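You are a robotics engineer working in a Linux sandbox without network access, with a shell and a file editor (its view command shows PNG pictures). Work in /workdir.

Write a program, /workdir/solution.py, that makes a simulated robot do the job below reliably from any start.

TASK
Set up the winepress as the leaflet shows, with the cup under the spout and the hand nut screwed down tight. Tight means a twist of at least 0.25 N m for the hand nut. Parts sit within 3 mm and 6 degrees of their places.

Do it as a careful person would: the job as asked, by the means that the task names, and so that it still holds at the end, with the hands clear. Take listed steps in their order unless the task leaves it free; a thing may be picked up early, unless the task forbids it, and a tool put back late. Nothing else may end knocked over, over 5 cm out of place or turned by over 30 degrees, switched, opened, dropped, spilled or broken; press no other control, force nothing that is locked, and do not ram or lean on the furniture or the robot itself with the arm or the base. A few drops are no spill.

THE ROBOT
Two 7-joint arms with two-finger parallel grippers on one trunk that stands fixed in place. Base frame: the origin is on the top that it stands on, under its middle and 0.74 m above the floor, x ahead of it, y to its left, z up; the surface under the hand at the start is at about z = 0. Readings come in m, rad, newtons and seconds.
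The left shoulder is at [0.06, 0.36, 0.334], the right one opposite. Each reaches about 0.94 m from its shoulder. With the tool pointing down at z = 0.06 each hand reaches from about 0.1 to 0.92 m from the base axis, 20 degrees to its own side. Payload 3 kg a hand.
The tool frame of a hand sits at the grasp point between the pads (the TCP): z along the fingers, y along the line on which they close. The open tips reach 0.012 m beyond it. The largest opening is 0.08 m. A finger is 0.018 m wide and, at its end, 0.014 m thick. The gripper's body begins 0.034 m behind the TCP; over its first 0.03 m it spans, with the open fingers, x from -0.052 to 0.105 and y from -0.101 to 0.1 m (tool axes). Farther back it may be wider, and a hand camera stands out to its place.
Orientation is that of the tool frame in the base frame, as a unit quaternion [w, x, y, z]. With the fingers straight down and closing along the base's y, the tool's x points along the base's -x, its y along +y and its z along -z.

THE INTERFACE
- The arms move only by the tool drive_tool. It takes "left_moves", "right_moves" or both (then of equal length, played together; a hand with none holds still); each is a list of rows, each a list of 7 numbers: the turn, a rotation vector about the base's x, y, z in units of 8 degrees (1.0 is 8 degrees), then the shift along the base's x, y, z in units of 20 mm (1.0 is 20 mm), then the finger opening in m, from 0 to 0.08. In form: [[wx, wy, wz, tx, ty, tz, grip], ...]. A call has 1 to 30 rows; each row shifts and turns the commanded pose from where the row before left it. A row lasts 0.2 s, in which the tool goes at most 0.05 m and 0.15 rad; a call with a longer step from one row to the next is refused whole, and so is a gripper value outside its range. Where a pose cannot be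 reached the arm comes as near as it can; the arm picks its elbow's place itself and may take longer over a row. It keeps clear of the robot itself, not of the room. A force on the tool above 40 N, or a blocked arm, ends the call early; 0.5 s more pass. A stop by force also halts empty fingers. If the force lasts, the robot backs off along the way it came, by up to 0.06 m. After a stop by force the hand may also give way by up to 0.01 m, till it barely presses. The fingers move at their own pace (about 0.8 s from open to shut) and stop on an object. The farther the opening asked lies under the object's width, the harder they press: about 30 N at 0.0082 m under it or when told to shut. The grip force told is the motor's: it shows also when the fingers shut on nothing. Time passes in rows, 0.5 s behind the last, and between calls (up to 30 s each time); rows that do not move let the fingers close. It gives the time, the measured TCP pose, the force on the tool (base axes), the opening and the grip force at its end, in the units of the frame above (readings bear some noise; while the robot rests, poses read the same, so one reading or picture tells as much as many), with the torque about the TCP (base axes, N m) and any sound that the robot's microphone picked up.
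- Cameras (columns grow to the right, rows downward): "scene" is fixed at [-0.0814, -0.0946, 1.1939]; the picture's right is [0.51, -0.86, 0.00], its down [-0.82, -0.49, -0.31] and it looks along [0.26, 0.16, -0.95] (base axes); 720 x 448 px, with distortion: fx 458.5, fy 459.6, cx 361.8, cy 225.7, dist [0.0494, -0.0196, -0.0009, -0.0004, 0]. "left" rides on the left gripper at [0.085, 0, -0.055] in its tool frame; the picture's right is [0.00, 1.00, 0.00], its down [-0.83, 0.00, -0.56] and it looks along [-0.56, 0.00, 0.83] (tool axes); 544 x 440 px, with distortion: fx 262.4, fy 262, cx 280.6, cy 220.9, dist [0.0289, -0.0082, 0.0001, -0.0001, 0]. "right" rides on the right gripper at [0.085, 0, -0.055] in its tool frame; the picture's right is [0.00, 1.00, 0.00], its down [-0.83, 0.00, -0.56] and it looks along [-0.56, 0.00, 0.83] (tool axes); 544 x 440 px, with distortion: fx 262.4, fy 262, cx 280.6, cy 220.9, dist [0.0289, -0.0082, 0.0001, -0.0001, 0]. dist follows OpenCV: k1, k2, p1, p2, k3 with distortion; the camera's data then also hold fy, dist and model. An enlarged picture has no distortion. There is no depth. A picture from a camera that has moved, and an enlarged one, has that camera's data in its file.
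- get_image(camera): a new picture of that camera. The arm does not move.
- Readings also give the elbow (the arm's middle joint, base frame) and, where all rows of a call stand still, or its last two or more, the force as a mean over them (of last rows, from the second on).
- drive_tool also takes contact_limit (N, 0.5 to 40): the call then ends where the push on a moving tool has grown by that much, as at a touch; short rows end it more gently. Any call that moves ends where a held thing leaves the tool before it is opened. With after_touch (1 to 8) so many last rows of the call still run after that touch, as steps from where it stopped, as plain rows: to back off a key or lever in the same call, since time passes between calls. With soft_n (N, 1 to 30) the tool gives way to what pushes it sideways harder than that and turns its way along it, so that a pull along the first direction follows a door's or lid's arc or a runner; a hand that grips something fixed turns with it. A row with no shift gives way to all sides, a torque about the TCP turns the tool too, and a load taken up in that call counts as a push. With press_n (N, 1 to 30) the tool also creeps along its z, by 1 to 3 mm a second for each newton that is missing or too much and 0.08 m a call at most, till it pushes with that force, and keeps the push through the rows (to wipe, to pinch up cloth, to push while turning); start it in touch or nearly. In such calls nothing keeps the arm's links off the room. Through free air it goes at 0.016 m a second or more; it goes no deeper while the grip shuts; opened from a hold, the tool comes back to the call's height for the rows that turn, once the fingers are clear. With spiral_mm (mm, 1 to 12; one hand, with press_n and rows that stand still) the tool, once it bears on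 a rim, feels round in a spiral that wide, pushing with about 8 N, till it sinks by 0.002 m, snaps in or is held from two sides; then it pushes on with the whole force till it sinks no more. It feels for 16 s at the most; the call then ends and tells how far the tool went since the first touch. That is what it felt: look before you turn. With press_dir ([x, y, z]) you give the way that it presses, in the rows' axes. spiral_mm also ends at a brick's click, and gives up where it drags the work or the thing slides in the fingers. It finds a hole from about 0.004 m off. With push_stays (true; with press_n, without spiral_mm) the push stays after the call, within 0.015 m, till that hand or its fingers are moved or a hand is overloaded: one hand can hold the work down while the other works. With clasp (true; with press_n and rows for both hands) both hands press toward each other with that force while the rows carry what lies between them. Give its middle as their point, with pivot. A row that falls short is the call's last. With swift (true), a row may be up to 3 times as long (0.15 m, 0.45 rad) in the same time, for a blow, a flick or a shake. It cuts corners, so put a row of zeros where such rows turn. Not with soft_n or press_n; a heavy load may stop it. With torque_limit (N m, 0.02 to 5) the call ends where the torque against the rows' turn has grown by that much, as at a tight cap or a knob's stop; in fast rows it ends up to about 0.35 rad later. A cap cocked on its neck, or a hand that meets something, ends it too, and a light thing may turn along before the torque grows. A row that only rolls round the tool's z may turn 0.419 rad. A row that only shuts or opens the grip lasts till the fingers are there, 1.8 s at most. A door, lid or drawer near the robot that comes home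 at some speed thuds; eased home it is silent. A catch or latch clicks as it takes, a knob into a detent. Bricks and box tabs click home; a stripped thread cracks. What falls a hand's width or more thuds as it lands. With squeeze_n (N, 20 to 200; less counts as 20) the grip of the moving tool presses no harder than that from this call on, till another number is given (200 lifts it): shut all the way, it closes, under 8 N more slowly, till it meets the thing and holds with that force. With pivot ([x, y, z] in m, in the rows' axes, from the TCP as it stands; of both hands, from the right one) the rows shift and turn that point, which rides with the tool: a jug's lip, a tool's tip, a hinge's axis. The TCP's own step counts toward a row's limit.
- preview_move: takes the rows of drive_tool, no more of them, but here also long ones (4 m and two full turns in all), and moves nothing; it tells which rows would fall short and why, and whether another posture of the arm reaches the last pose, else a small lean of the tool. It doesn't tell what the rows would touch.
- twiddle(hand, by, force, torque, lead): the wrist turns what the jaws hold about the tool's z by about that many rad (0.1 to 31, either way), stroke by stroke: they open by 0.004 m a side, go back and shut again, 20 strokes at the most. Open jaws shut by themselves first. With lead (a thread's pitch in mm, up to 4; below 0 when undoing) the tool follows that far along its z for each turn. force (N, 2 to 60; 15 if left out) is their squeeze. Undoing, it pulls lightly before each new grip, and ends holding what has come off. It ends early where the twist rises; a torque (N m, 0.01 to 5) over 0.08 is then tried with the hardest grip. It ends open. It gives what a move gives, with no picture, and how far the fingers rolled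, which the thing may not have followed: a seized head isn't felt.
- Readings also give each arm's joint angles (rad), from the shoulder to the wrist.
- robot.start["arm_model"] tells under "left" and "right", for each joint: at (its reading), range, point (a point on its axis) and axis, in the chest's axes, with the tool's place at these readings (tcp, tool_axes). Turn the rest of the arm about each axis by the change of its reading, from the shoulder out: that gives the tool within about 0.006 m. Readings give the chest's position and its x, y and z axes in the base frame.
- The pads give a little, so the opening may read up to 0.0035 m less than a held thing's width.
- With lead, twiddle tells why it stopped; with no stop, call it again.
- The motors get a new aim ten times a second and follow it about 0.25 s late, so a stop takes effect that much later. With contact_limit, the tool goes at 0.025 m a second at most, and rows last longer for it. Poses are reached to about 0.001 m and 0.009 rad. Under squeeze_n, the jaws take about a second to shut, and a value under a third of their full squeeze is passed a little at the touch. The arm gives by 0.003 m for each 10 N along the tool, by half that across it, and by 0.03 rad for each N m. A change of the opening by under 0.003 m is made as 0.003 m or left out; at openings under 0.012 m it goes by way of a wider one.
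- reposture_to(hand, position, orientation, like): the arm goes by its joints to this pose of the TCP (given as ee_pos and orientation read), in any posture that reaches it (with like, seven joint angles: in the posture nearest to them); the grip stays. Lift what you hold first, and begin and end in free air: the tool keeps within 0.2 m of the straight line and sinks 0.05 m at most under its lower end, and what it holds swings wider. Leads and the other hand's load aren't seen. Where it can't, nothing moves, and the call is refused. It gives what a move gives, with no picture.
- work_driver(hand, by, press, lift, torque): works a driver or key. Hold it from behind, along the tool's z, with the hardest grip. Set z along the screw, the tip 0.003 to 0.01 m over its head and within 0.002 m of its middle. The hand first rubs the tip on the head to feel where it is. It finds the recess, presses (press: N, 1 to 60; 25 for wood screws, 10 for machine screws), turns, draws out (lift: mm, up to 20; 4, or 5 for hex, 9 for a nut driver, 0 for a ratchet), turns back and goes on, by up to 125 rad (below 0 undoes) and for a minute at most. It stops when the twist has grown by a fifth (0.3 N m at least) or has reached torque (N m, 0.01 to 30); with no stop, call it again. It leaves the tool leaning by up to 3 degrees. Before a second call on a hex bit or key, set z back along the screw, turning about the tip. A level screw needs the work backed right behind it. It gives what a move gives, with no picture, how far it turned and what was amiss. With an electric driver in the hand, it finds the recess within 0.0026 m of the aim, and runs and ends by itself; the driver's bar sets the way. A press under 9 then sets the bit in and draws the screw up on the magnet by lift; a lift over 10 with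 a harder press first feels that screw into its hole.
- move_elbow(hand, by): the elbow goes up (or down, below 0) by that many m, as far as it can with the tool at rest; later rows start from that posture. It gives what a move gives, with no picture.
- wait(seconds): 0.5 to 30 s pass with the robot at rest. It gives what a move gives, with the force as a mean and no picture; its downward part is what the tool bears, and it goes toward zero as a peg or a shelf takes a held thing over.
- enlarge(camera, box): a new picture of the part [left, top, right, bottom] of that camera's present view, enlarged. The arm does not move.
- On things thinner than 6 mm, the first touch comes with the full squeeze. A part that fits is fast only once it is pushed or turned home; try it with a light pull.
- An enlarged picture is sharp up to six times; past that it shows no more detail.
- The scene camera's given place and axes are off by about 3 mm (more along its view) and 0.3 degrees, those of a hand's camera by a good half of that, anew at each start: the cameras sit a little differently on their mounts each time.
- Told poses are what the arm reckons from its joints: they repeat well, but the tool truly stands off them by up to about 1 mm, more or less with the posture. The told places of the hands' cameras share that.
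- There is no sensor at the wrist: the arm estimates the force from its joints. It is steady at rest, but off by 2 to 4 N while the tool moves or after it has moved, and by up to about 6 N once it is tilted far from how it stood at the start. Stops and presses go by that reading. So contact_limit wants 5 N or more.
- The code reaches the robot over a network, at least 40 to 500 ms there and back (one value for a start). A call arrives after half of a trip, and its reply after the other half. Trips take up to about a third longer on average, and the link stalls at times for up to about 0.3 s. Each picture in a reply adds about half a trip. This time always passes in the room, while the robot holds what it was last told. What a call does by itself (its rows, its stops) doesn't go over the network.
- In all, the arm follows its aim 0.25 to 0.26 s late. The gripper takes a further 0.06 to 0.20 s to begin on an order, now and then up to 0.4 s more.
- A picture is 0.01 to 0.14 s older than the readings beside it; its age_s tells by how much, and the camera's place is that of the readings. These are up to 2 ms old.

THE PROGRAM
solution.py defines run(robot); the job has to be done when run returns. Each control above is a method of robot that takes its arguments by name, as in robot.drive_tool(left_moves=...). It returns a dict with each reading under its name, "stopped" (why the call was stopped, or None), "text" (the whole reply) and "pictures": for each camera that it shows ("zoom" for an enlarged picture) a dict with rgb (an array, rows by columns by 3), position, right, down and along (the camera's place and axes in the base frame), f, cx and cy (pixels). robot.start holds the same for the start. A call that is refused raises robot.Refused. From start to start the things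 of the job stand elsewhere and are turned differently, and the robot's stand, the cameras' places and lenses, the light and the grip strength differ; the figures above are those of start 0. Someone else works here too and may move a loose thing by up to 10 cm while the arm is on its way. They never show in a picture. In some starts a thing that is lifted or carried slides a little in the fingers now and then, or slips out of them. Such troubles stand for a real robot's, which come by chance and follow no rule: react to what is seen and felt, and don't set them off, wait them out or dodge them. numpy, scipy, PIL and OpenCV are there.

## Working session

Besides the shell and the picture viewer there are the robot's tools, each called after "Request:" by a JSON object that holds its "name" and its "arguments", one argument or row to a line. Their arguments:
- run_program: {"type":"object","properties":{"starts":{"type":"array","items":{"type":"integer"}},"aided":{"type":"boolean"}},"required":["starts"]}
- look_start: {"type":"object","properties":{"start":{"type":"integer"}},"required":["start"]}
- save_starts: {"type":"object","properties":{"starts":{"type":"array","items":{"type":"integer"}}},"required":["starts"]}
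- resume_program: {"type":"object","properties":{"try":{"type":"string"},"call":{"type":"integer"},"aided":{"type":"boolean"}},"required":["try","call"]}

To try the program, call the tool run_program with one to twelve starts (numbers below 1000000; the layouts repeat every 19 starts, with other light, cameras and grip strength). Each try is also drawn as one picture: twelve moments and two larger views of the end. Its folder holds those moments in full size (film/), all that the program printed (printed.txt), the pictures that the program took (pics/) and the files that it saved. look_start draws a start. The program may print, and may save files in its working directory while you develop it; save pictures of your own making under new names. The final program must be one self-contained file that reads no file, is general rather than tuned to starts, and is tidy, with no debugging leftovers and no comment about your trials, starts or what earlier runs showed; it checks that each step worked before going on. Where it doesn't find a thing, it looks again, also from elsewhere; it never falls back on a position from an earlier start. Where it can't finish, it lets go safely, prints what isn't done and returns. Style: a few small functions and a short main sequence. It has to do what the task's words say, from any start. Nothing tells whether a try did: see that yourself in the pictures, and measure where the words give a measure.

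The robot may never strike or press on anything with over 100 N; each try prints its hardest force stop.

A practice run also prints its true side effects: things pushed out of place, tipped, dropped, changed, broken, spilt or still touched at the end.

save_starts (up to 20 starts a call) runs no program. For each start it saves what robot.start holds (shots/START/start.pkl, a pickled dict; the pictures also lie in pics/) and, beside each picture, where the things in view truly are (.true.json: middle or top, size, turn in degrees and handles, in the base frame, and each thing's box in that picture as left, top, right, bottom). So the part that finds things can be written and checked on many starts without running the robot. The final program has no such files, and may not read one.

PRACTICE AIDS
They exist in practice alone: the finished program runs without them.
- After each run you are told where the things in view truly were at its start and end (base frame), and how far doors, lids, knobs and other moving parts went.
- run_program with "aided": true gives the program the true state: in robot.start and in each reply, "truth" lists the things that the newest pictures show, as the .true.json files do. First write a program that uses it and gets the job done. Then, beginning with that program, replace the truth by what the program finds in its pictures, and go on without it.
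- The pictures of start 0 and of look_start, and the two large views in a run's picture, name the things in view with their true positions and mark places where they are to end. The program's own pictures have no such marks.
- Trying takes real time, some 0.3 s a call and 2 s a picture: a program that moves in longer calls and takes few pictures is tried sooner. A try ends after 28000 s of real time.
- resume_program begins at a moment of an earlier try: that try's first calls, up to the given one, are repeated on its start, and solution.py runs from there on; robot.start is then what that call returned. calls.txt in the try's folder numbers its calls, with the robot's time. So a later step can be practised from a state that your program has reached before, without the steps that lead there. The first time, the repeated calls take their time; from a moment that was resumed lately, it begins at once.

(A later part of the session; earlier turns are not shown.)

View /workdir/my/scenes0.png

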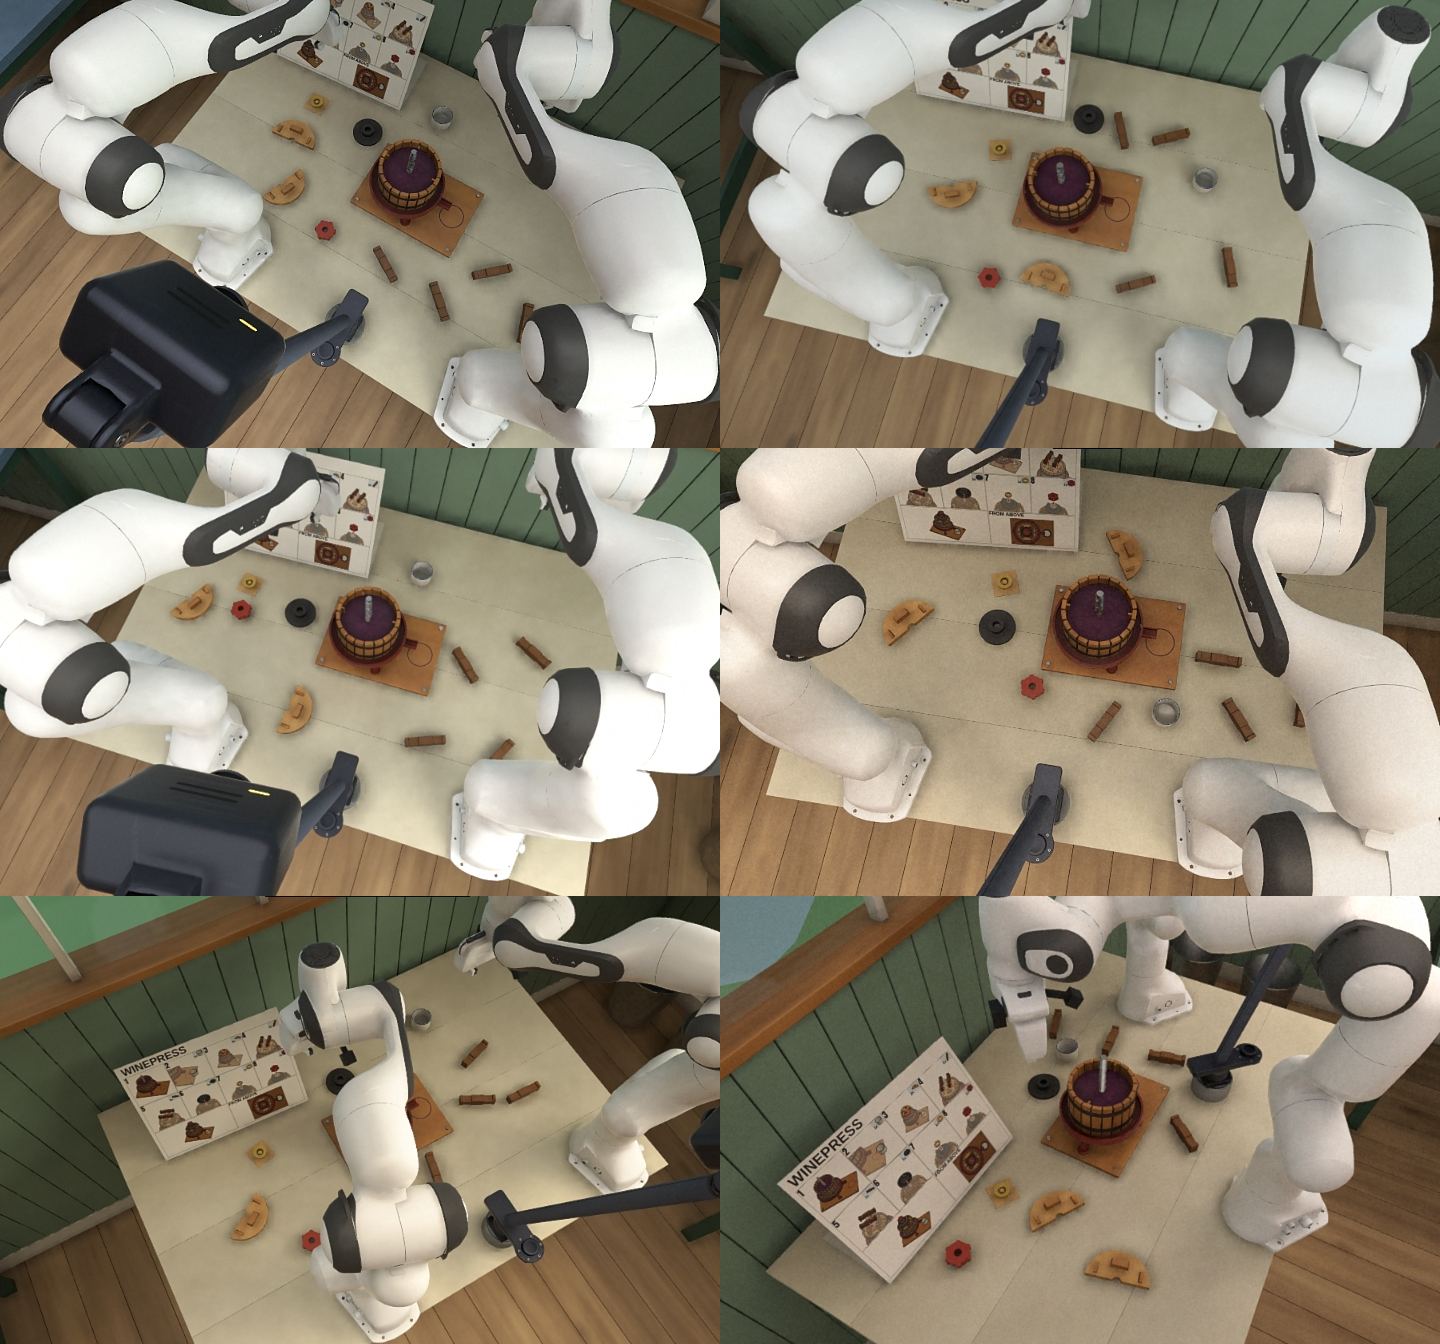

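View /workdir/my/scenes1.png

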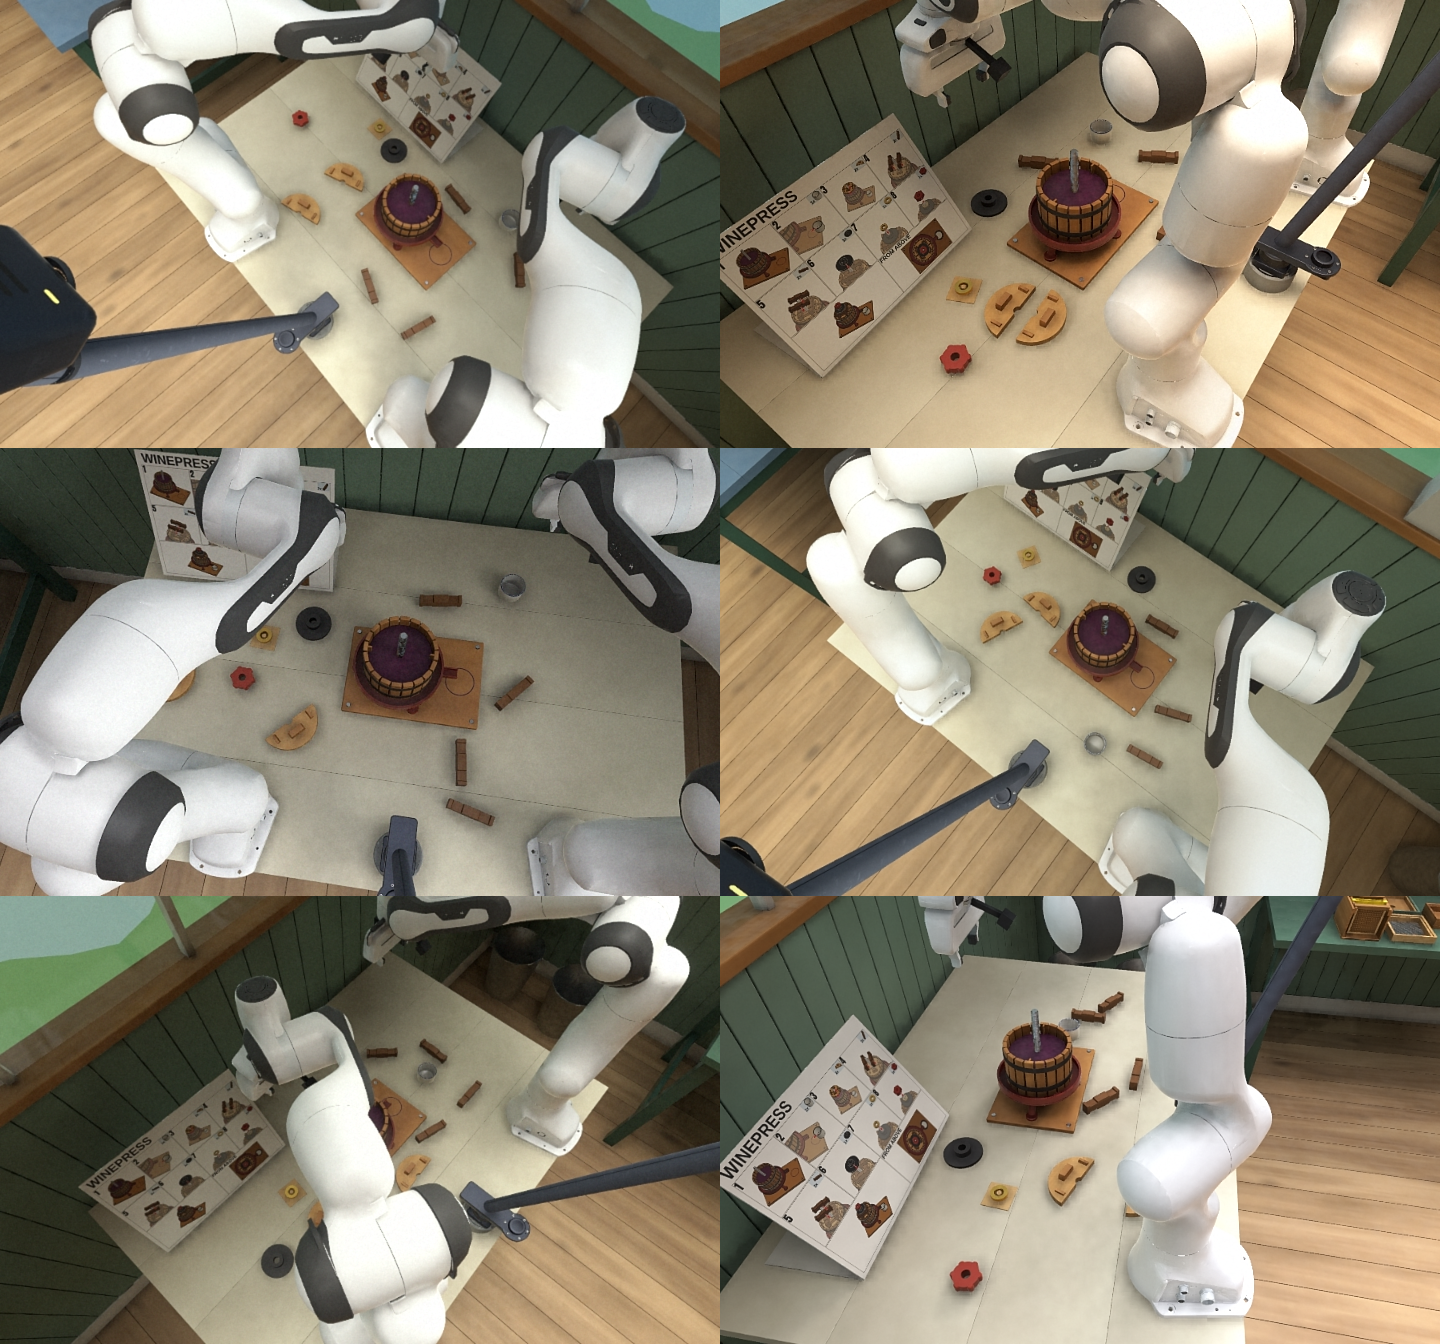

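View /workdir/my/scenes2.png

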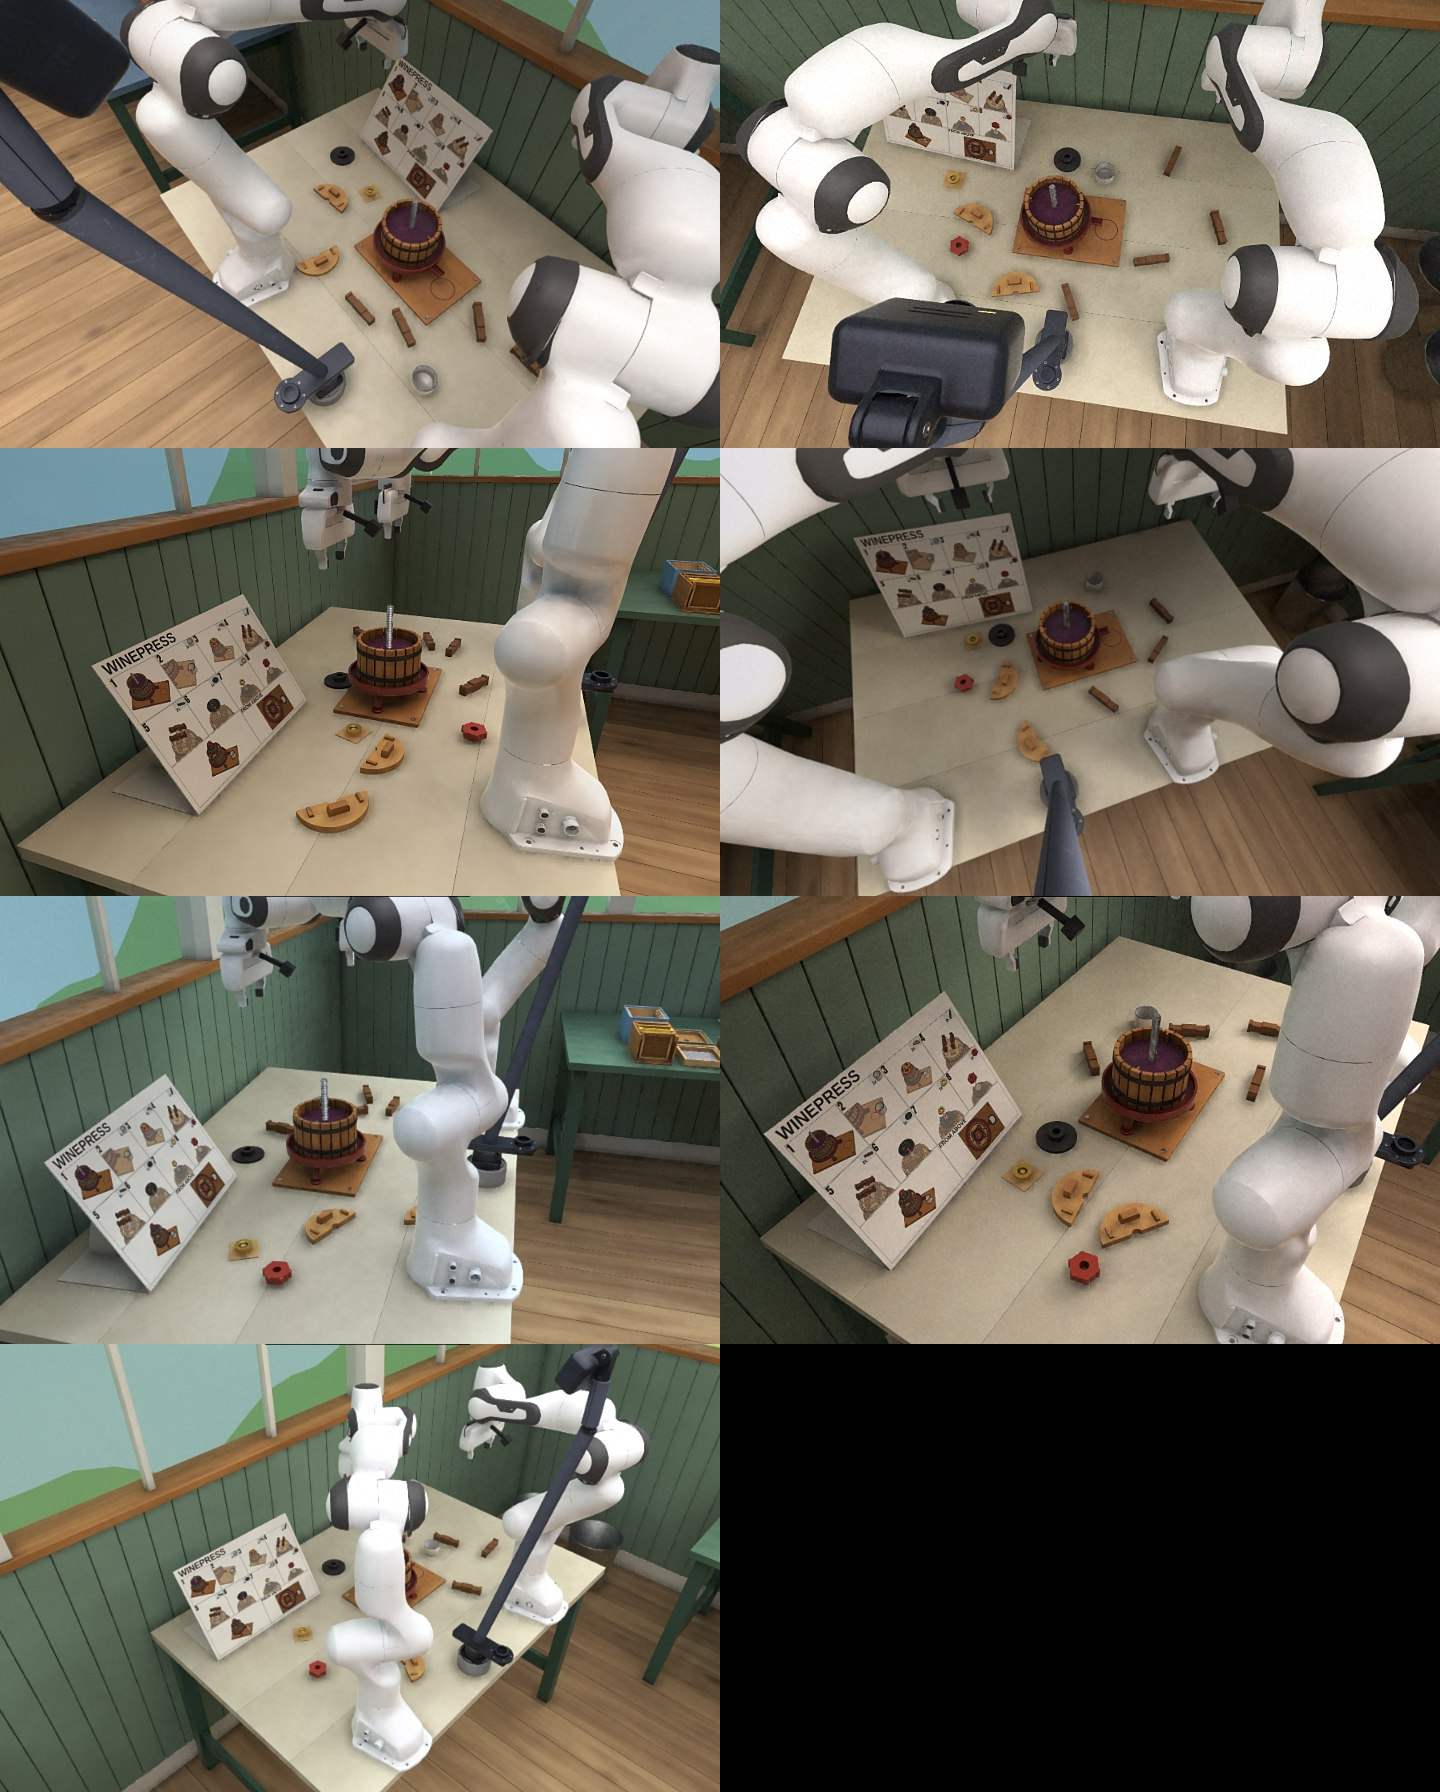

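```bash
cd /workdir && python3 -c "
import json,pickle,glob
import numpy as np
for s in range(19):
    T={}
    for c in ['scene','left','right']:
        for t in json.load(open(f'shots/{s}/pics/000_{c}.true.json'))['things']:
            T[(t['name'],tuple(t['centre']))]=t
    d=pickle.load(open(f'shots/{s}/start.pkl','rb'))
    print(s,d['left_ee_pos'],d['right_ee_pos'],d['left_orientation'],d['right_orientation'],d['chest position'], d['arm_model']['left']['point'][0],d['arm_model']['right']['point'][0])
    print('   ', ' | '.join(f\"{k[0][:9]} {t['centre'][0]:.2f},{t['centre'][1]:.2f},{t['yaw']:.0f}\" for k,t in sorted(T.items())))
    print('   ', {k[0]:t['size'] for k,t in T.items()} if s<4 else '')
"
```

```text
0 [0.4454, 0.3721, 0.3792] [0.5061, -0.0907, 0.4346] [0.0, 0.0, 1.0, 0.0] [0.0, 0.0, 1.0, 0.0] [-0.0001, 0.0001, 0.3342] [0.06, 0.36, 0.0] [0.06, -0.36, 0.0]
    enamel cu 0.64,0.07,127 | half boar 0.23,0.33,161 | half boar 0.40,0.41,-84 | hand nut 0.18,0.18,-128 | leaflet 0.69,0.40,-86 | notched b 0.17,-0.18,-133 | notched b 0.19,-0.01,-121 | notched b 0.24,-0.39,15 | notched b 0.31,-0.26,-47 | peg rest 0.51,0.41,-87 | pressure  0.50,0.23,-69 | thick was 0.51,0.41,-87
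    {'half board': [0.133, 0.064, 0.03], 'notched block': [0.1, 0.02, 0.026], 'pressure plate': [0.086, 0.086, 0.021], 'thick washer': [0.036, 0.036, 0.007], 'enamel cup': [0.058, 0.058, 0.04], 'hand nut': [0.057, 0.051, 0.024], 'peg rest': [0.06, 0.06, 0.013], 'leaflet': [0.42, 0.193, 0.265]}
1 [0.6657, 0.1514, 0.3605] [0.5393, -0.3984, 0.384] [0.0, -0.001, 1.0, 0.0] [-0.001, 0.0, 1.0, 0.0] [0.0002, 0.0, 0.3338] [0.06, 0.36, 0.0] [0.06, -0.36, 0.0]
    enamel cu 0.52,-0.30,173 | half boar 0.18,0.04,-97 | half boar 0.33,0.34,113 | hand nut 0.14,0.18,160 | leaflet 0.70,0.32,-88 | notched b 0.21,-0.18,-61 | notched b 0.31,-0.41,-162 | notched b 0.62,-0.06,24 | notched b 0.63,-0.19,-62 | peg rest 0.49,0.25,-73 | pressure  0.63,0.04,178 | thick was 0.49,0.25,-73
    {'half board': [0.133, 0.064, 0.03], 'notched block': [0.1, 0.02, 0.026], 'pressure plate': [0.086, 0.086, 0.021], 'thick washer': [0.036, 0.036, 0.007], 'enamel cup': [0.058, 0.058, 0.04], 'hand nut': [0.057, 0.051, 0.024], 'leaflet': [0.42, 0.193, 0.265], 'peg rest': [0.06, 0.06, 0.013]}
2 [0.4611, 0.2328, 0.3975] [0.6014, -0.2917, 0.4249] [0.0, 0.0, 1.0, 0.0] [0.0, -0.001, 1.0, 0.0] [0.0001, 0.0, 0.334] [0.06, 0.36, 0.0] [0.06, -0.36, 0.0]
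    enamel cu 0.63,-0.04,-131 | half boar 0.15,0.16,175 | half boar 0.35,0.53,151 | hand nut 0.38,0.41,-113 | leaflet 0.67,0.32,-88 | notched b 0.17,-0.17,111 | notched b 0.19,-0.35,151 | notched b 0.40,-0.22,44 | notched b 0.49,-0.38,59 | peg rest 0.46,0.42,-97 | pressure  0.42,0.25,-156 | thick was 0.46,0.42,-97
    {'half board': [0.133, 0.064, 0.03], 'notched block': [0.1, 0.02, 0.026], 'pressure plate': [0.086, 0.086, 0.021], 'thick washer': [0.036, 0.036, 0.007], 'enamel cup': [0.058, 0.058, 0.04], 'hand nut': [0.057, 0.051, 0.024], 'leaflet': [0.42, 0.193, 0.265], 'peg rest': [0.06, 0.06, 0.013]}
3 [0.634, 0.1224, 0.3674] [0.4559, -0.3128, 0.3857] [0.0, 0.0, 1.0, 0.0] [0.0, 0.0, 1.0, 0.0] [0.0001, 0.0001, 0.3339] [0.06, 0.36, 0.0] [0.06, -0.36, 0.0]
    enamel cu 0.23,-0.23,-5 | half boar 0.36,0.40,-38 | half boar 0.61,-0.09,-149 | hand nut 0.24,0.07,-166 | leaflet 0.67,0.24,-85 | notched b 0.19,-0.10,151 | notched b 0.24,-0.39,38 | notched b 0.30,-0.53,-4 | notched b 0.38,-0.33,-91 | peg rest 0.49,0.19,-70 | pressure  0.38,0.18,64 | thick was 0.49,0.19,-70
    {'half board': [0.133, 0.064, 0.03], 'notched block': [0.1, 0.02, 0.026], 'pressure plate': [0.086, 0.086, 0.021], 'thick washer': [0.036, 0.036, 0.007], 'enamel cup': [0.058, 0.058, 0.04], 'hand nut': [0.057, 0.051, 0.024], 'leaflet': [0.42, 0.193, 0.265], 'peg rest': [0.06, 0.06, 0.013]}
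4 [0.4852, 0.2281, 0.4212] [0.5053, -0.2155, 0.391] [0.0, 0.0, 1.0, 0.0] [0.0, 0.0, 1.0, 0.0] [0.0001, -0.0001, 0.3341] [0.06, 0.36, 0.0] [0.06, -0.36, 0.0]
    enamel cu 0.64,-0.15,122 | half boar 0.33,0.55,125 | hand nut 0.21,0.44,-143 | notched b 0.22,0.07,-13 | notched b 0.29,-0.28,-92 | notched b 0.34,-0.15,-118 | notched b 0.47,-0.23,108 | pressure  0.58,0.16,-11 | thick was 0.49,0.45,-78
    
5 [0.4797, 0.0718, 0.3784] [0.3937, -0.2839, 0.4544] [0.0, 0.0, 1.0, 0.0] [0.0, 0.0, 1.0, 0.0] [0.0001, 0.0, 0.3341] [0.06, 0.36, 0.0] [0.06, -0.36, 0.0]
    enamel cu 0.33,-0.22,-168 | half boar 0.39,0.40,150 | half boar 0.48,0.22,-165 | hand nut 0.70,0.28,22 | leaflet 0.75,0.08,-137 | notched b 0.07,-0.12,-30 | notched b 0.13,0.12,-83 | notched b 0.20,-0.23,54 | notched b 0.33,-0.34,66 | peg rest 0.58,0.15,-166 | pressure  0.42,-0.13,107 | thick was 0.58,0.15,-166
    
6 [0.5179, 0.2304, 0.4577] [0.5582, -0.195, 0.3874] [0.0, 0.001, 1.0, 0.0] [0.0, 0.0, 1.0, 0.0] [0.0001, 0.0001, 0.3339] [0.06, 0.36, 0.0] [0.06, -0.36, 0.0]
    enamel cu 0.62,-0.16,-20 | half boar 0.20,0.29,-73 | half boar 0.36,0.28,-69 | hand nut 0.37,0.53,58 | leaflet 0.71,0.32,-91 | notched b 0.18,-0.03,-114 | notched b 0.20,-0.20,167 | notched b 0.53,-0.28,-135 | notched b 0.56,-0.01,-97 | pressure  0.53,0.24,-90 | thick was 0.55,0.34,-90
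    
7 [0.5575, 0.2515, 0.3811] [0.5991, -0.1632, 0.4153] [0.0, 0.0, 1.0, 0.0] [-0.001, -0.002, 1.0, 0.0] [-0.0, -0.0, 0.334] [0.06, 0.36, 0.0] [0.06, -0.36, 0.0]
    enamel cu 0.54,-0.17,113 | half boar 0.30,0.37,97 | half boar 0.40,0.39,-85 | hand nut 0.39,0.53,-142 | leaflet 0.67,0.49,-86 | notched b 0.23,0.00,94 | notched b 0.37,-0.18,32 | notched b 0.61,0.02,-151 | peg rest 0.49,0.41,-64 | pressure  0.62,0.19,103 | thick was 0.49,0.41,-64
    
8 [0.4788, 0.2697, 0.3888] [0.5696, -0.2258, 0.3987] [0.0, -0.002, 1.0, 0.001] [0.0, 0.0, 1.0, 0.0] [-0.0001, -0.0, 0.334] [0.06, 0.36, 0.0] [0.06, -0.36, 0.0]
    enamel cu 0.64,-0.20,51 | half boar 0.23,0.25,137 | half boar 0.32,0.55,175 | hand nut 0.33,0.40,-32 | leaflet 0.67,0.44,-88 | notched b 0.11,-0.14,76 | notched b 0.21,-0.12,-174 | notched b 0.39,-0.22,-42 | notched b 0.59,-0.03,-83 | peg rest 0.44,0.37,-93 | pressure  0.49,0.26,-93 | thick was 0.44,0.37,-93
    
9 [0.6398, 0.1586, 0.4325] [0.4763, -0.2706, 0.3902] [0.0, 0.0, 1.0, 0.0] [0.0, 0.001, 1.0, 0.0] [-0.0001, 0.0003, 0.3338] [0.06, 0.36, 0.0] [0.06, -0.36, 0.0]
    enamel cu 0.16,-0.10,-67 | half boar 0.27,0.34,-22 | half boar 0.40,0.26,-97 | hand nut 0.37,0.45,-31 | leaflet 0.70,0.39,-89 | notched b 0.22,-0.23,-81 | notched b 0.36,-0.22,111 | notched b 0.55,-0.05,95 | notched b 0.61,-0.26,-18 | pressure  0.64,0.09,-105 | thick was 0.49,0.41,-121
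    
10 [0.5283, 0.1513, 0.3582] [0.5889, -0.3072, 0.3534] [0.0, 0.001, 1.0, 0.0] [0.0, 0.0, 1.0, 0.0] [-0.0, 0.0001, 0.3341] [0.06, 0.36, 0.0] [0.06, -0.36, 0.0]
    enamel cu 0.38,-0.26,104 | half boar 0.23,0.03,-87 | half boar 0.33,0.30,-59 | leaflet 0.66,0.41,-92 | notched b 0.24,-0.29,-91 | notched b 0.25,-0.11,-107 | notched b 0.42,-0.34,-3 | notched b 0.54,-0.23,44 | peg rest 0.44,0.29,-98 | pressure  0.33,0.45,-145 | thick was 0.44,0.29,-98
    
11 [0.53, -0.0567, 0.3684] [0.4078, -0.4567, 0.4461] [0.0, 0.0, 1.0, 0.0] [0.0, -0.002, 1.0, -0.001] [0.0002, -0.0001, 0.3341] [0.06, 0.36, 0.0] [0.06, -0.36, 0.0]
    enamel cu 0.37,-0.30,61 | half boar 0.11,0.20,86 | half boar 0.28,0.19,-111 | hand nut 0.41,0.45,68 | notched b 0.17,-0.16,87 | notched b 0.24,-0.05,48 | notched b 0.28,-0.48,58 | notched b 0.34,-0.39,-3 | pressure  0.52,0.17,-81 | thick was 0.41,0.26,-94
    
12 [0.5123, 0.4626, 0.435] [0.6447, -0.1312, 0.396] [0.0, 0.0, 1.0, 0.0] [0.0, 0.0, 1.0, 0.0] [-0.0001, 0.0001, 0.334] [0.06, 0.36, 0.0] [0.06, -0.36, 0.0]
    enamel cu 0.19,-0.14,0 | half boar 0.18,0.27,173 | half boar 0.36,0.46,-84 | leaflet 0.67,0.41,-94 | notched b 0.18,0.10,92 | notched b 0.24,-0.01,-106 | notched b 0.40,-0.12,-131 | notched b 0.42,-0.27,91 | peg rest 0.46,0.40,-102 | pressure  0.49,0.58,136 | thick was 0.46,0.40,-102
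    
13 [0.5571, 0.1179, 0.442] [0.5158, -0.3509, 0.4298] [0.0, 0.001, 1.0, 0.0] [-0.001, 0.0, 1.0, -0.001] [0.0, 0.0, 0.3341] [0.06, 0.36, 0.0] [0.06, -0.36, 0.0]
    enamel cu 0.53,-0.07,-172 | half boar 0.15,0.14,-76 | half boar 0.34,0.29,-114 | hand nut 0.23,0.32,10 | notched b 0.12,-0.02,-154 | notched b 0.27,-0.23,106 | notched b 0.40,-0.42,16 | notched b 0.60,-0.27,-17 | pressure  0.57,0.05,-94 | thick was 0.45,0.39,-93
    
14 [0.5103, 0.1116, 0.36] [0.4795, -0.2659, 0.3609] [0.0, 0.0, 1.0, 0.0] [0.0, 0.0, 1.0, 0.0] [-0.0002, -0.0, 0.3339] [0.06, 0.36, 0.0] [0.06, -0.36, 0.0]
    enamel cu 0.47,-0.26,-162 | half boar 0.32,0.29,84 | half boar 0.36,0.48,42 | hand nut 0.17,0.16,-71 | leaflet 0.68,0.35,-91 | notched b 0.19,-0.07,60 | notched b 0.28,-0.31,-98 | notched b 0.37,-0.33,-68 | notched b 0.59,-0.31,133 | peg rest 0.42,0.23,-107 | pressure  0.55,0.01,-18 | thick was 0.42,0.23,-107
    
15 [0.5449, 0.0104, 0.4568] [0.3973, -0.4325, 0.4452] [0.0, -0.001, 1.0, 0.0] [0.0, 0.0, 1.0, 0.0] [-0.0001, 0.0, 0.334] [0.06, 0.36, 0.0] [0.06, -0.36, 0.0]
    enamel cu 0.63,-0.32,2 | half boar 0.14,0.04,21 | half boar 0.35,0.06,149 | hand nut 0.38,0.18,-84 | leaflet 0.69,0.12,-94 | notched b 0.20,-0.20,-149 | notched b 0.31,-0.42,-53 | notched b 0.44,-0.49,-165 | pressure  0.53,0.04,-90 | thick was 0.53,0.13,-91
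    
16 [0.5677, 0.0374, 0.4318] [0.4176, -0.3378, 0.4568] [0.0, 0.0, 1.0, 0.0] [0.0, 0.0, 1.0, 0.0] [-0.0001, -0.0, 0.3339] [0.06, 0.36, 0.0] [0.06, -0.36, 0.0]
    enamel cu 0.51,-0.27,89 | half boar 0.10,0.19,-164 | half boar 0.33,0.28,-117 | hand nut 0.36,0.47,129 | notched b 0.30,-0.34,-93 | notched b 0.40,-0.41,-68 | notched b 0.41,-0.27,-143 | notched b 0.58,-0.12,169 | pressure  0.62,0.04,83 | thick was 0.46,0.41,-66
    
17 [0.6052, 0.156, 0.3654] [0.488, -0.2459, 0.3642] [0.0, 0.0, 1.0, 0.0] [0.0, 0.0, 1.0, 0.0] [0.0, -0.0, 0.3341] [0.06, 0.36, 0.0] [0.06, -0.36, 0.0]
    enamel cu 0.54,-0.22,71 | half boar 0.29,0.33,-125 | half boar 0.41,0.33,-83 | hand nut 0.30,0.46,130 | leaflet 0.69,0.42,-86 | notched b 0.22,-0.14,98 | notched b 0.26,-0.35,-168 | notched b 0.43,-0.25,-153 | notched b 0.58,-0.02,-47 | peg rest 0.52,0.34,-95 | pressure  0.51,0.22,88 | thick was 0.52,0.34,-95
    
18 [0.4829, -0.0433, 0.4301] [0.3608, -0.4609, 0.4036] [0.0, 0.0, 1.0, 0.0] [0.0, 0.0, 1.0, 0.0] [0.0, -0.0, 0.3339] [0.06, 0.36, 0.0] [0.06, -0.36, 0.0]
    enamel cu 0.43,-0.34,175 | half boar 0.13,0.13,151 | half boar 0.34,0.21,-56 | hand nut 0.31,0.35,77 | notched b 0.21,-0.26,-157 | notched b 0.28,-0.50,98 | notched b 0.43,-0.43,-169 | notched b 0.59,-0.30,30 | pressure  0.63,-0.03,55 | thick was 0.47,0.27,-125
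    
```

```bash
cd /workdir && cat > solution.py <<'EOF'
import numpy as np
def run(robot):
    r = robot.enlarge(camera="scene", box=[80, 140, 310, 370])
    r = robot.enlarge(camera="scene", box=[90, 190, 200, 290])
    r = robot.enlarge(camera="scene", box=[180, 140, 290, 240])
    r = robot.enlarge(camera="scene", box=[320, 140, 450, 280])
    print(r['text'])
    print({k:(v if k!='rgb' else v.shape) for k,v in r['pictures']['zoom'].items()})
    print([a for a in dir(robot) if not a.startswith('_')])
EOF
```

```text
(no output)
```

Request:
{"name": "run_program", "arguments": {
  "starts": [14]
}}

```text
start 14: the program ran to its end; ended at 1 s after 4 calls; force stops 0; side effects: none; picture: runs/002_start14/film.png
truly, at the start (base frame, m): half board middle [0.358, 0.483, 0.015], turned 42.0 degrees; notched block middle [0.592, -0.313, 0.013], turned 133.0 degrees; notched block middle [0.367, -0.332, 0.013], turned -68.0 degrees; half board middle [0.324, 0.294, 0.015], turned 84.0 degrees; notched block middle [0.284, -0.306, 0.013], turned -98.0 degrees; notched block middle [0.192, -0.068, 0.013], turned 60.0 degrees; pressure plate middle [0.545, 0.006, 0.011], turned -18.0 degrees; thick washer middle [0.422, 0.231, 0.012], turned -107.0 degrees; enamel cup middle [0.475, -0.258, 0.02], turned -162.0 degrees; hand nut middle [0.167, 0.16, 0.012], turned -71.0 degrees; peg rest middle [0.422, 0.231, 0.007], turned -107.0 degrees; leaflet middle [0.681, 0.346, 0.133], turned -91.0 degrees
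truly, at the end (base frame, m): half board middle [0.358, 0.483, 0.015], turned 42.0 degrees; notched block middle [0.592, -0.313, 0.013], turned 133.0 degrees; notched block middle [0.367, -0.332, 0.013], turned -68.0 degrees; half board middle [0.324, 0.294, 0.015], turned 84.0 degrees; notched block middle [0.284, -0.306, 0.013], turned -98.0 degrees; notched block middle [0.192, -0.068, 0.013], turned 60.0 degrees; pressure plate middle [0.545, 0.006, 0.011], turned -18.0 degrees; thick washer middle [0.422, 0.231, 0.012], turned -107.0 degrees; enamel cup middle [0.475, -0.258, 0.02], turned -162.0 degrees; hand nut middle [0.167, 0.16, 0.012], turned -71.0 degrees; peg rest middle [0.422, 0.231, 0.007], turned -107.0 degrees; leaflet middle [0.681, 0.346, 0.133], turned -91.0 degrees
3.23 times; it has an f, cx and cy of its own
{'position': array([0.1239, 1.032 , 0.5752]), 'right': array([-0.9451, -0.3268,  0.    ]), 'down': array([-0.1447,  0.4186, -0.8966]), 'along': array([ 0.293 , -0.8474, -0.4429]), 'f': 1460.2, 'cx': 285.2, 'cy': 275.0, 'age_s': 0.075, 'rgb': (450, 720, 3)}
['Refused', 'start']
```

```bash
cd /workdir && ls -R runs/002_start14 | head -50; cat runs/002_start14/calls.txt
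```

```text
runs/002_start14:
calls.txt
film
film.png
pics
printed.txt
solution.py

runs/002_start14/film:
00_0s.png
01_0s.png
02_0s.png
03_0s.png
04_0s.png
05_0s.png
06_1s.png
07_1s.png
08_1s.png
09_1s.png
10_1s.png
11_1s.png

runs/002_start14/pics:
000_left.json
000_left.png
000_right.json
000_right.png
000_scene.json
000_scene.png
001_zoom.json
001_zoom.png
002_zoom.json
002_zoom.png
003_zoom.json
003_zoom.png
004_zoom.json
004_zoom.png
1 0.1 s enlarge
2 0.2 s enlarge
3 0.4 s enlarge
4 0.5 s enlarge
```

View /workdir/runs/002_start14/pics/001_zoom.png

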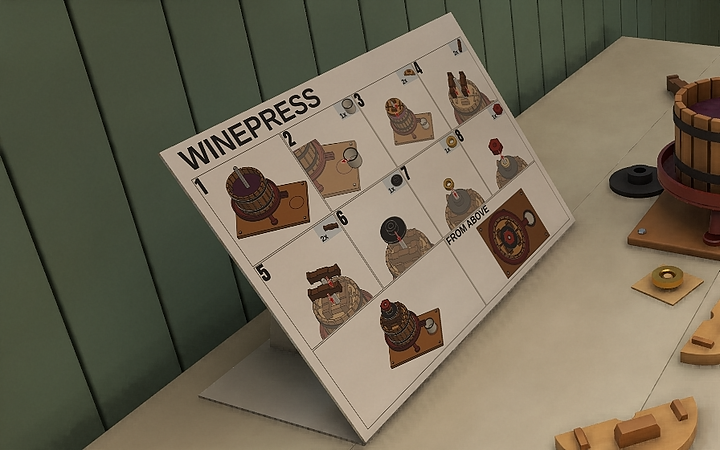

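View /workdir/runs/002_start14/pics/004_zoom.png

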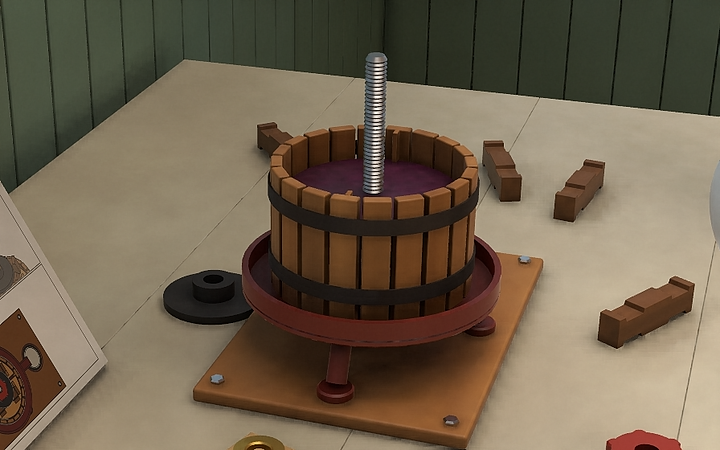

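View /workdir/runs/002_start14/film.png

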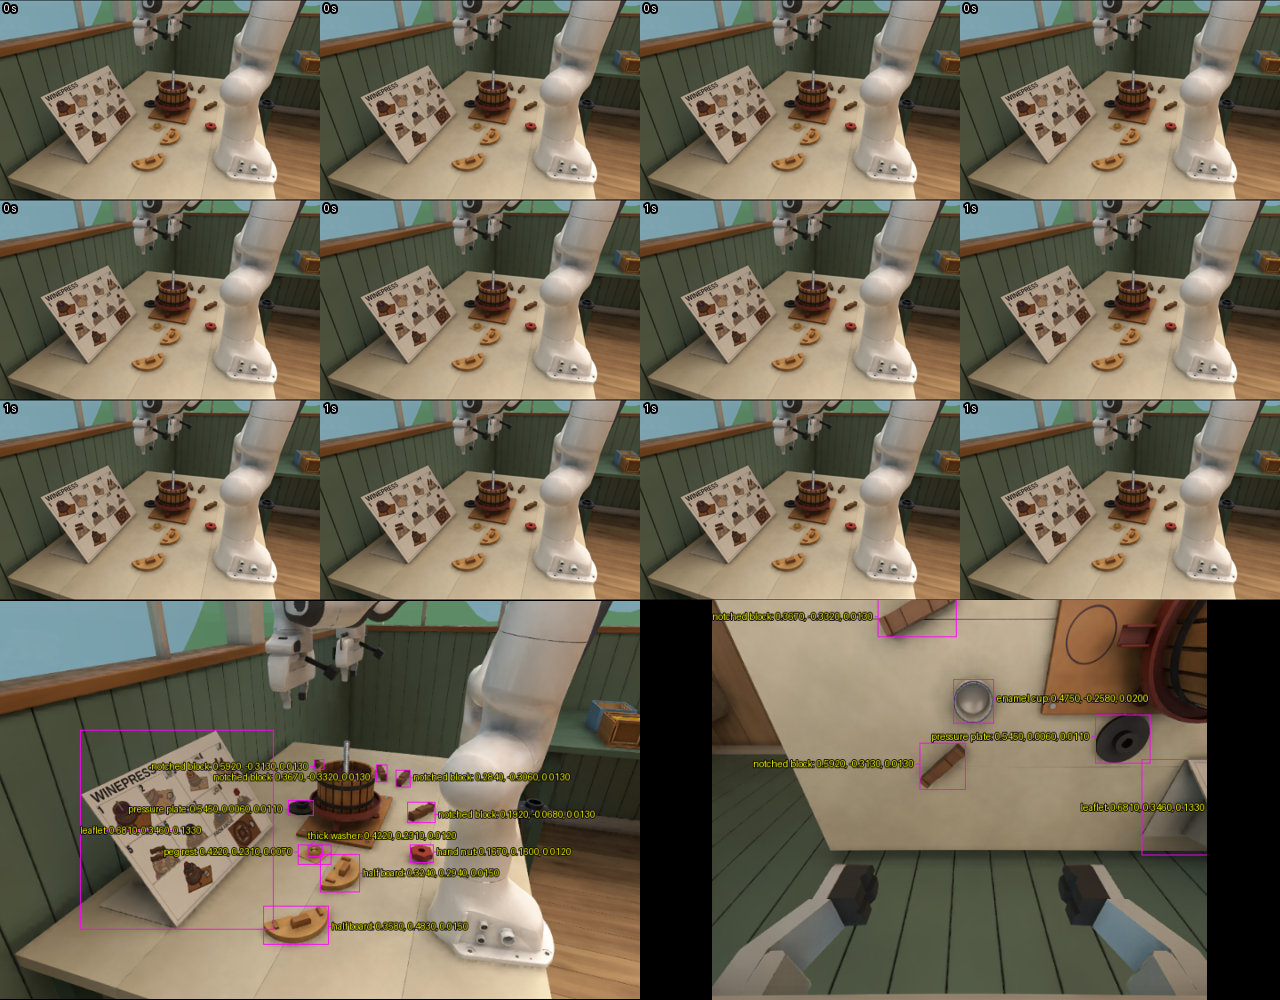

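```bash
mkdir -p /workdir/dev && cd /workdir && cat > dev/base.py <<'EOF'
import numpy as np, cv2, pickle
from scipy.spatial.transform import Rotation as Rot
DOWN = np.diag([-1.0, 1.0, -1.0])
def Rz(a): return Rot.from_rotvec([0,0,a]).as_matrix()
def Ry(a): return Rot.from_rotvec([0,a,0]).as_matrix()
def Rx(a): return Rot.from_rotvec([a,0,0]).as_matrix()
class Bot:
    def __init__(s, robot):
        s.r = robot; s.last = dict(robot.start); s.grip = {'left':0.08,'right':0.08}; s.n=0
    def upd(s, r):
        s.last.update(r); return r
    def pose(s, h):
        q = s.last[h+'_orientation']
        return np.array(s.last[h+'_ee_pos']), Rot.from_quat([q[1],q[2],q[3],q[0]]).as_matrix()
    def rows(s, h, p, R=None, step=0.04, astep=0.13):
        p0,R0 = s.pose(h)
        if R is None: R=R0
        w = Rot.from_matrix(R@R0.T).as_rotvec(); d = np.array(p)-p0
        n = int(max(1,np.ceil(np.linalg.norm(d)/step), np.ceil(np.linalg.norm(w)/astep)))
        return [[*(w/n/np.radians(8)), *(d/n/0.02), s.grip[h]] for _ in range(n)]
    def go(s, h, p, R=None, step=0.04, astep=0.13, **kw):
        rows = [[float(x) for x in r] for r in s.rows(h,p,R,step,astep)]
        for i in range(0,len(rows),30):
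            r = s.upd(s.r.drive_tool(**{h+'_moves':rows[i:i+30]}, **kw))
            if r['stopped']: print('STOP', r['stopped']); break
        p1,R1 = s.pose(h)
        print('go',h,np.round(p,4),'err',np.round((p1-p)*1000,1), 'pics', list(r.get('pictures',{})), 't', r['t'])
        return r
    def zoom(s, cam, box):
        r = s.r.enlarge(camera=cam, box=[int(b) for b in box]); return r['pictures']['zoom']
    def img(s, cam):
        r = s.r.get_image(camera=cam); return r['pictures'][cam]
EOF
cat > dev/e1.py <<'EOF'
def run(robot):
    b = Bot(robot)
    r = b.go('left', [0.60,0.404,0.36], Ry(-0.35)@DOWN)
    print(r['text'])
    b.img('left')
    for box in ([100,20,460,300],):
        b.zoom('left', box)
    for y in (20,110,200):
        for x in (110,220,330):
            b.zoom('left', [x,y,x+125,y+100])
EOF
cat dev/base.py dev/e1.py > solution.py
```

```text
(no output)
```

Request:
{"name": "run_program", "arguments": {
  "starts": [0]
}}

```text
start 0: the program ran to its end; ended at 8 s after 12 calls; force stops 0; side effects: none; picture: runs/003_start0/film.png
truly, at the start (base frame, m): half board middle [0.229, 0.327, 0.015], turned 161.0 degrees; notched block middle [0.237, -0.387, 0.013], turned 15.0 degrees; notched block middle [0.174, -0.176, 0.013], turned -133.0 degrees; half board middle [0.395, 0.409, 0.015], turned -84.0 degrees; notched block middle [0.186, -0.008, 0.013], turned -121.0 degrees; notched block middle [0.313, -0.257, 0.013], turned -47.0 degrees; pressure plate middle [0.501, 0.234, 0.011], turned -69.0 degrees; thick washer middle [0.505, 0.411, 0.012], turned -87.0 degrees; enamel cup middle [0.642, 0.068, 0.02], turned 127.0 degrees; hand nut middle [0.183, 0.176, 0.012], turned -128.0 degrees;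 peg rest middle [0.505, 0.411, 0.007], turned -87.0 degrees; leaflet middle [0.694, 0.404, 0.133], turned -86.0 degrees
truly, at the end (base frame, m): half board middle [0.229, 0.327, 0.015], turned 161.0 degrees; notched block middle [0.237, -0.387, 0.013], turned 15.0 degrees; notched block middle [0.174, -0.176, 0.013], turned -133.0 degrees; half board middle [0.395, 0.409, 0.015], turned -84.0 degrees; notched block middle [0.186, -0.008, 0.013], turned -121.0 degrees; notched block middle [0.313, -0.257, 0.013], turned -47.0 degrees; pressure plate middle [0.501, 0.234, 0.011], turned -69.0 degrees; thick washer middle [0.505, 0.411, 0.012], turned -87.0 degrees; enamel cup middle [0.642, 0.068, 0.02], turned 127.0 degrees; hand nut middle [0.183, 0.176, 0.012], turned -128.0 degrees; leaflet middle [0.694, 0.404, 0.133], turned -86.0 degrees; peg rest middle [0.505, 0.411, 0.007], turned -87.0 degrees
go left [0.6   0.404 0.36 ] err [-0.1 -0.4 -0.1] pics [] t 1.5
t: 1.5
left_ee_pos: [0.5999, 0.4036, 0.3599]
left_orientation: [0.171, 0.003, 0.985, 0.0]
left_contact_force: [-1.4, -2.5, -1.3]
left_ft_torque: [0.17, -0.16, 0.02]
left_grip_width: 0.08
left_finger_force: 0.1
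left_joint angles: [-0.016, -0.194, -0.068, 2.325, 0.024, 0.668, -0.106]
left_elbow: [0.08, 0.3659, 0.6601]
right_ee_pos: [0.5061, -0.0907, 0.4347]
right_orientation: [0.0, 0.0, 1.0, 0.0]
right_contact_force: [-0.1, 0.2, 0.2]
right_ft_torque: [0.0, -0.03, 0.03]
right_grip_width: 0.08
right_finger_force: 0.1
right_joint angles: [0.443, -0.131, 0.094, 1.955, 0.012, 1.318, 0.532]
right_elbow: [0.0928, -0.3361, 0.658]
left joints allow a turn about the tool's z of: [3.665, -2.269]
chest position: [-0.0001, 0.0001, 0.3342]
chest axes: [[1.0, 0.0, 0.0], [0.0, 1.0, 0.0], [0.0, 0.0, 1.0]]
```

View /workdir/runs/003_start0/pics/001_left.png

```text
The path /workdir/runs/003_start0/pics/001_left.png does not exist. Please provide a valid path.
```

```bash
cd /workdir && ls runs/003_start0/pics; cat runs/003_start0/pics/003_zoom.json; cat runs/003_start0/calls.txt
```

```text
000_left.json
000_left.png
000_right.json
000_right.png
000_scene.json
000_scene.png
002_left.json
002_left.png
003_zoom.json
003_zoom.png
004_zoom.json
004_zoom.png
005_zoom.json
005_zoom.png
006_zoom.json
006_zoom.png
007_zoom.json
007_zoom.png
008_zoom.json
008_zoom.png
010_zoom.json
010_zoom.png
011_zoom.json
011_zoom.png
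012_zoom.json
012_zoom.png
013_zoom.json
013_zoom.png
{"position": [0.5028, 0.404, 0.3833], "right": [0.0038, 1.0, 0.0033], "down": [0.5868, -0.005, 0.8098], "along": [0.8098, -0.0012, -0.5868], "f": 401.5, "cx": 272.8, "cy": 312.1, "age_s": 0.08}1 1.5 s drive_tool
2 1.9 s get_image
3 2.5 s enlarge
4 3.0 s enlarge
5 3.6 s enlarge
6 4.1 s enlarge
7 4.7 s enlarge
8 5.3 s enlarge
9 5.8 s enlarge
10 6.4 s enlarge
11 7.0 s enlarge
12 7.5 s enlarge
```

```bash
cd /workdir && cat > dev/mont.py <<'EOF'
import sys
from PIL import Image
def mont(files,out,cols=3,rot=0,scale=1.0):
    ims=[Image.open(f).convert('RGB').rotate(rot) for f in files]
    ims=[im.resize((int(im.width*scale),int(im.height*scale)),Image.LANCZOS) for im in ims]
    w=max(i.width for i in ims);h=max(i.height for i in ims)
    rows=(len(ims)+cols-1)//cols
    W=Image.new('RGB',(w*cols,h*rows))
    for k,im in enumerate(ims): W.paste(im,((k%cols)*w,(k//cols)*h))
    W.save(out)
if __name__=='__main__':
    mont(sys.argv[5:],sys.argv[1],int(sys.argv[2]),int(sys.argv[3]),float(sys.argv[4]))
EOF
python3 dev/mont.py my/m.png 3 180 1 $(ls -r runs/003_start0/pics/*zoom.png | head -9); python3 dev/mont.py my/m2.png 2 180 1 runs/003_start0/pics/002_left.png runs/003_start0/pics/003_zoom.png
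```

```text
(no output)
```

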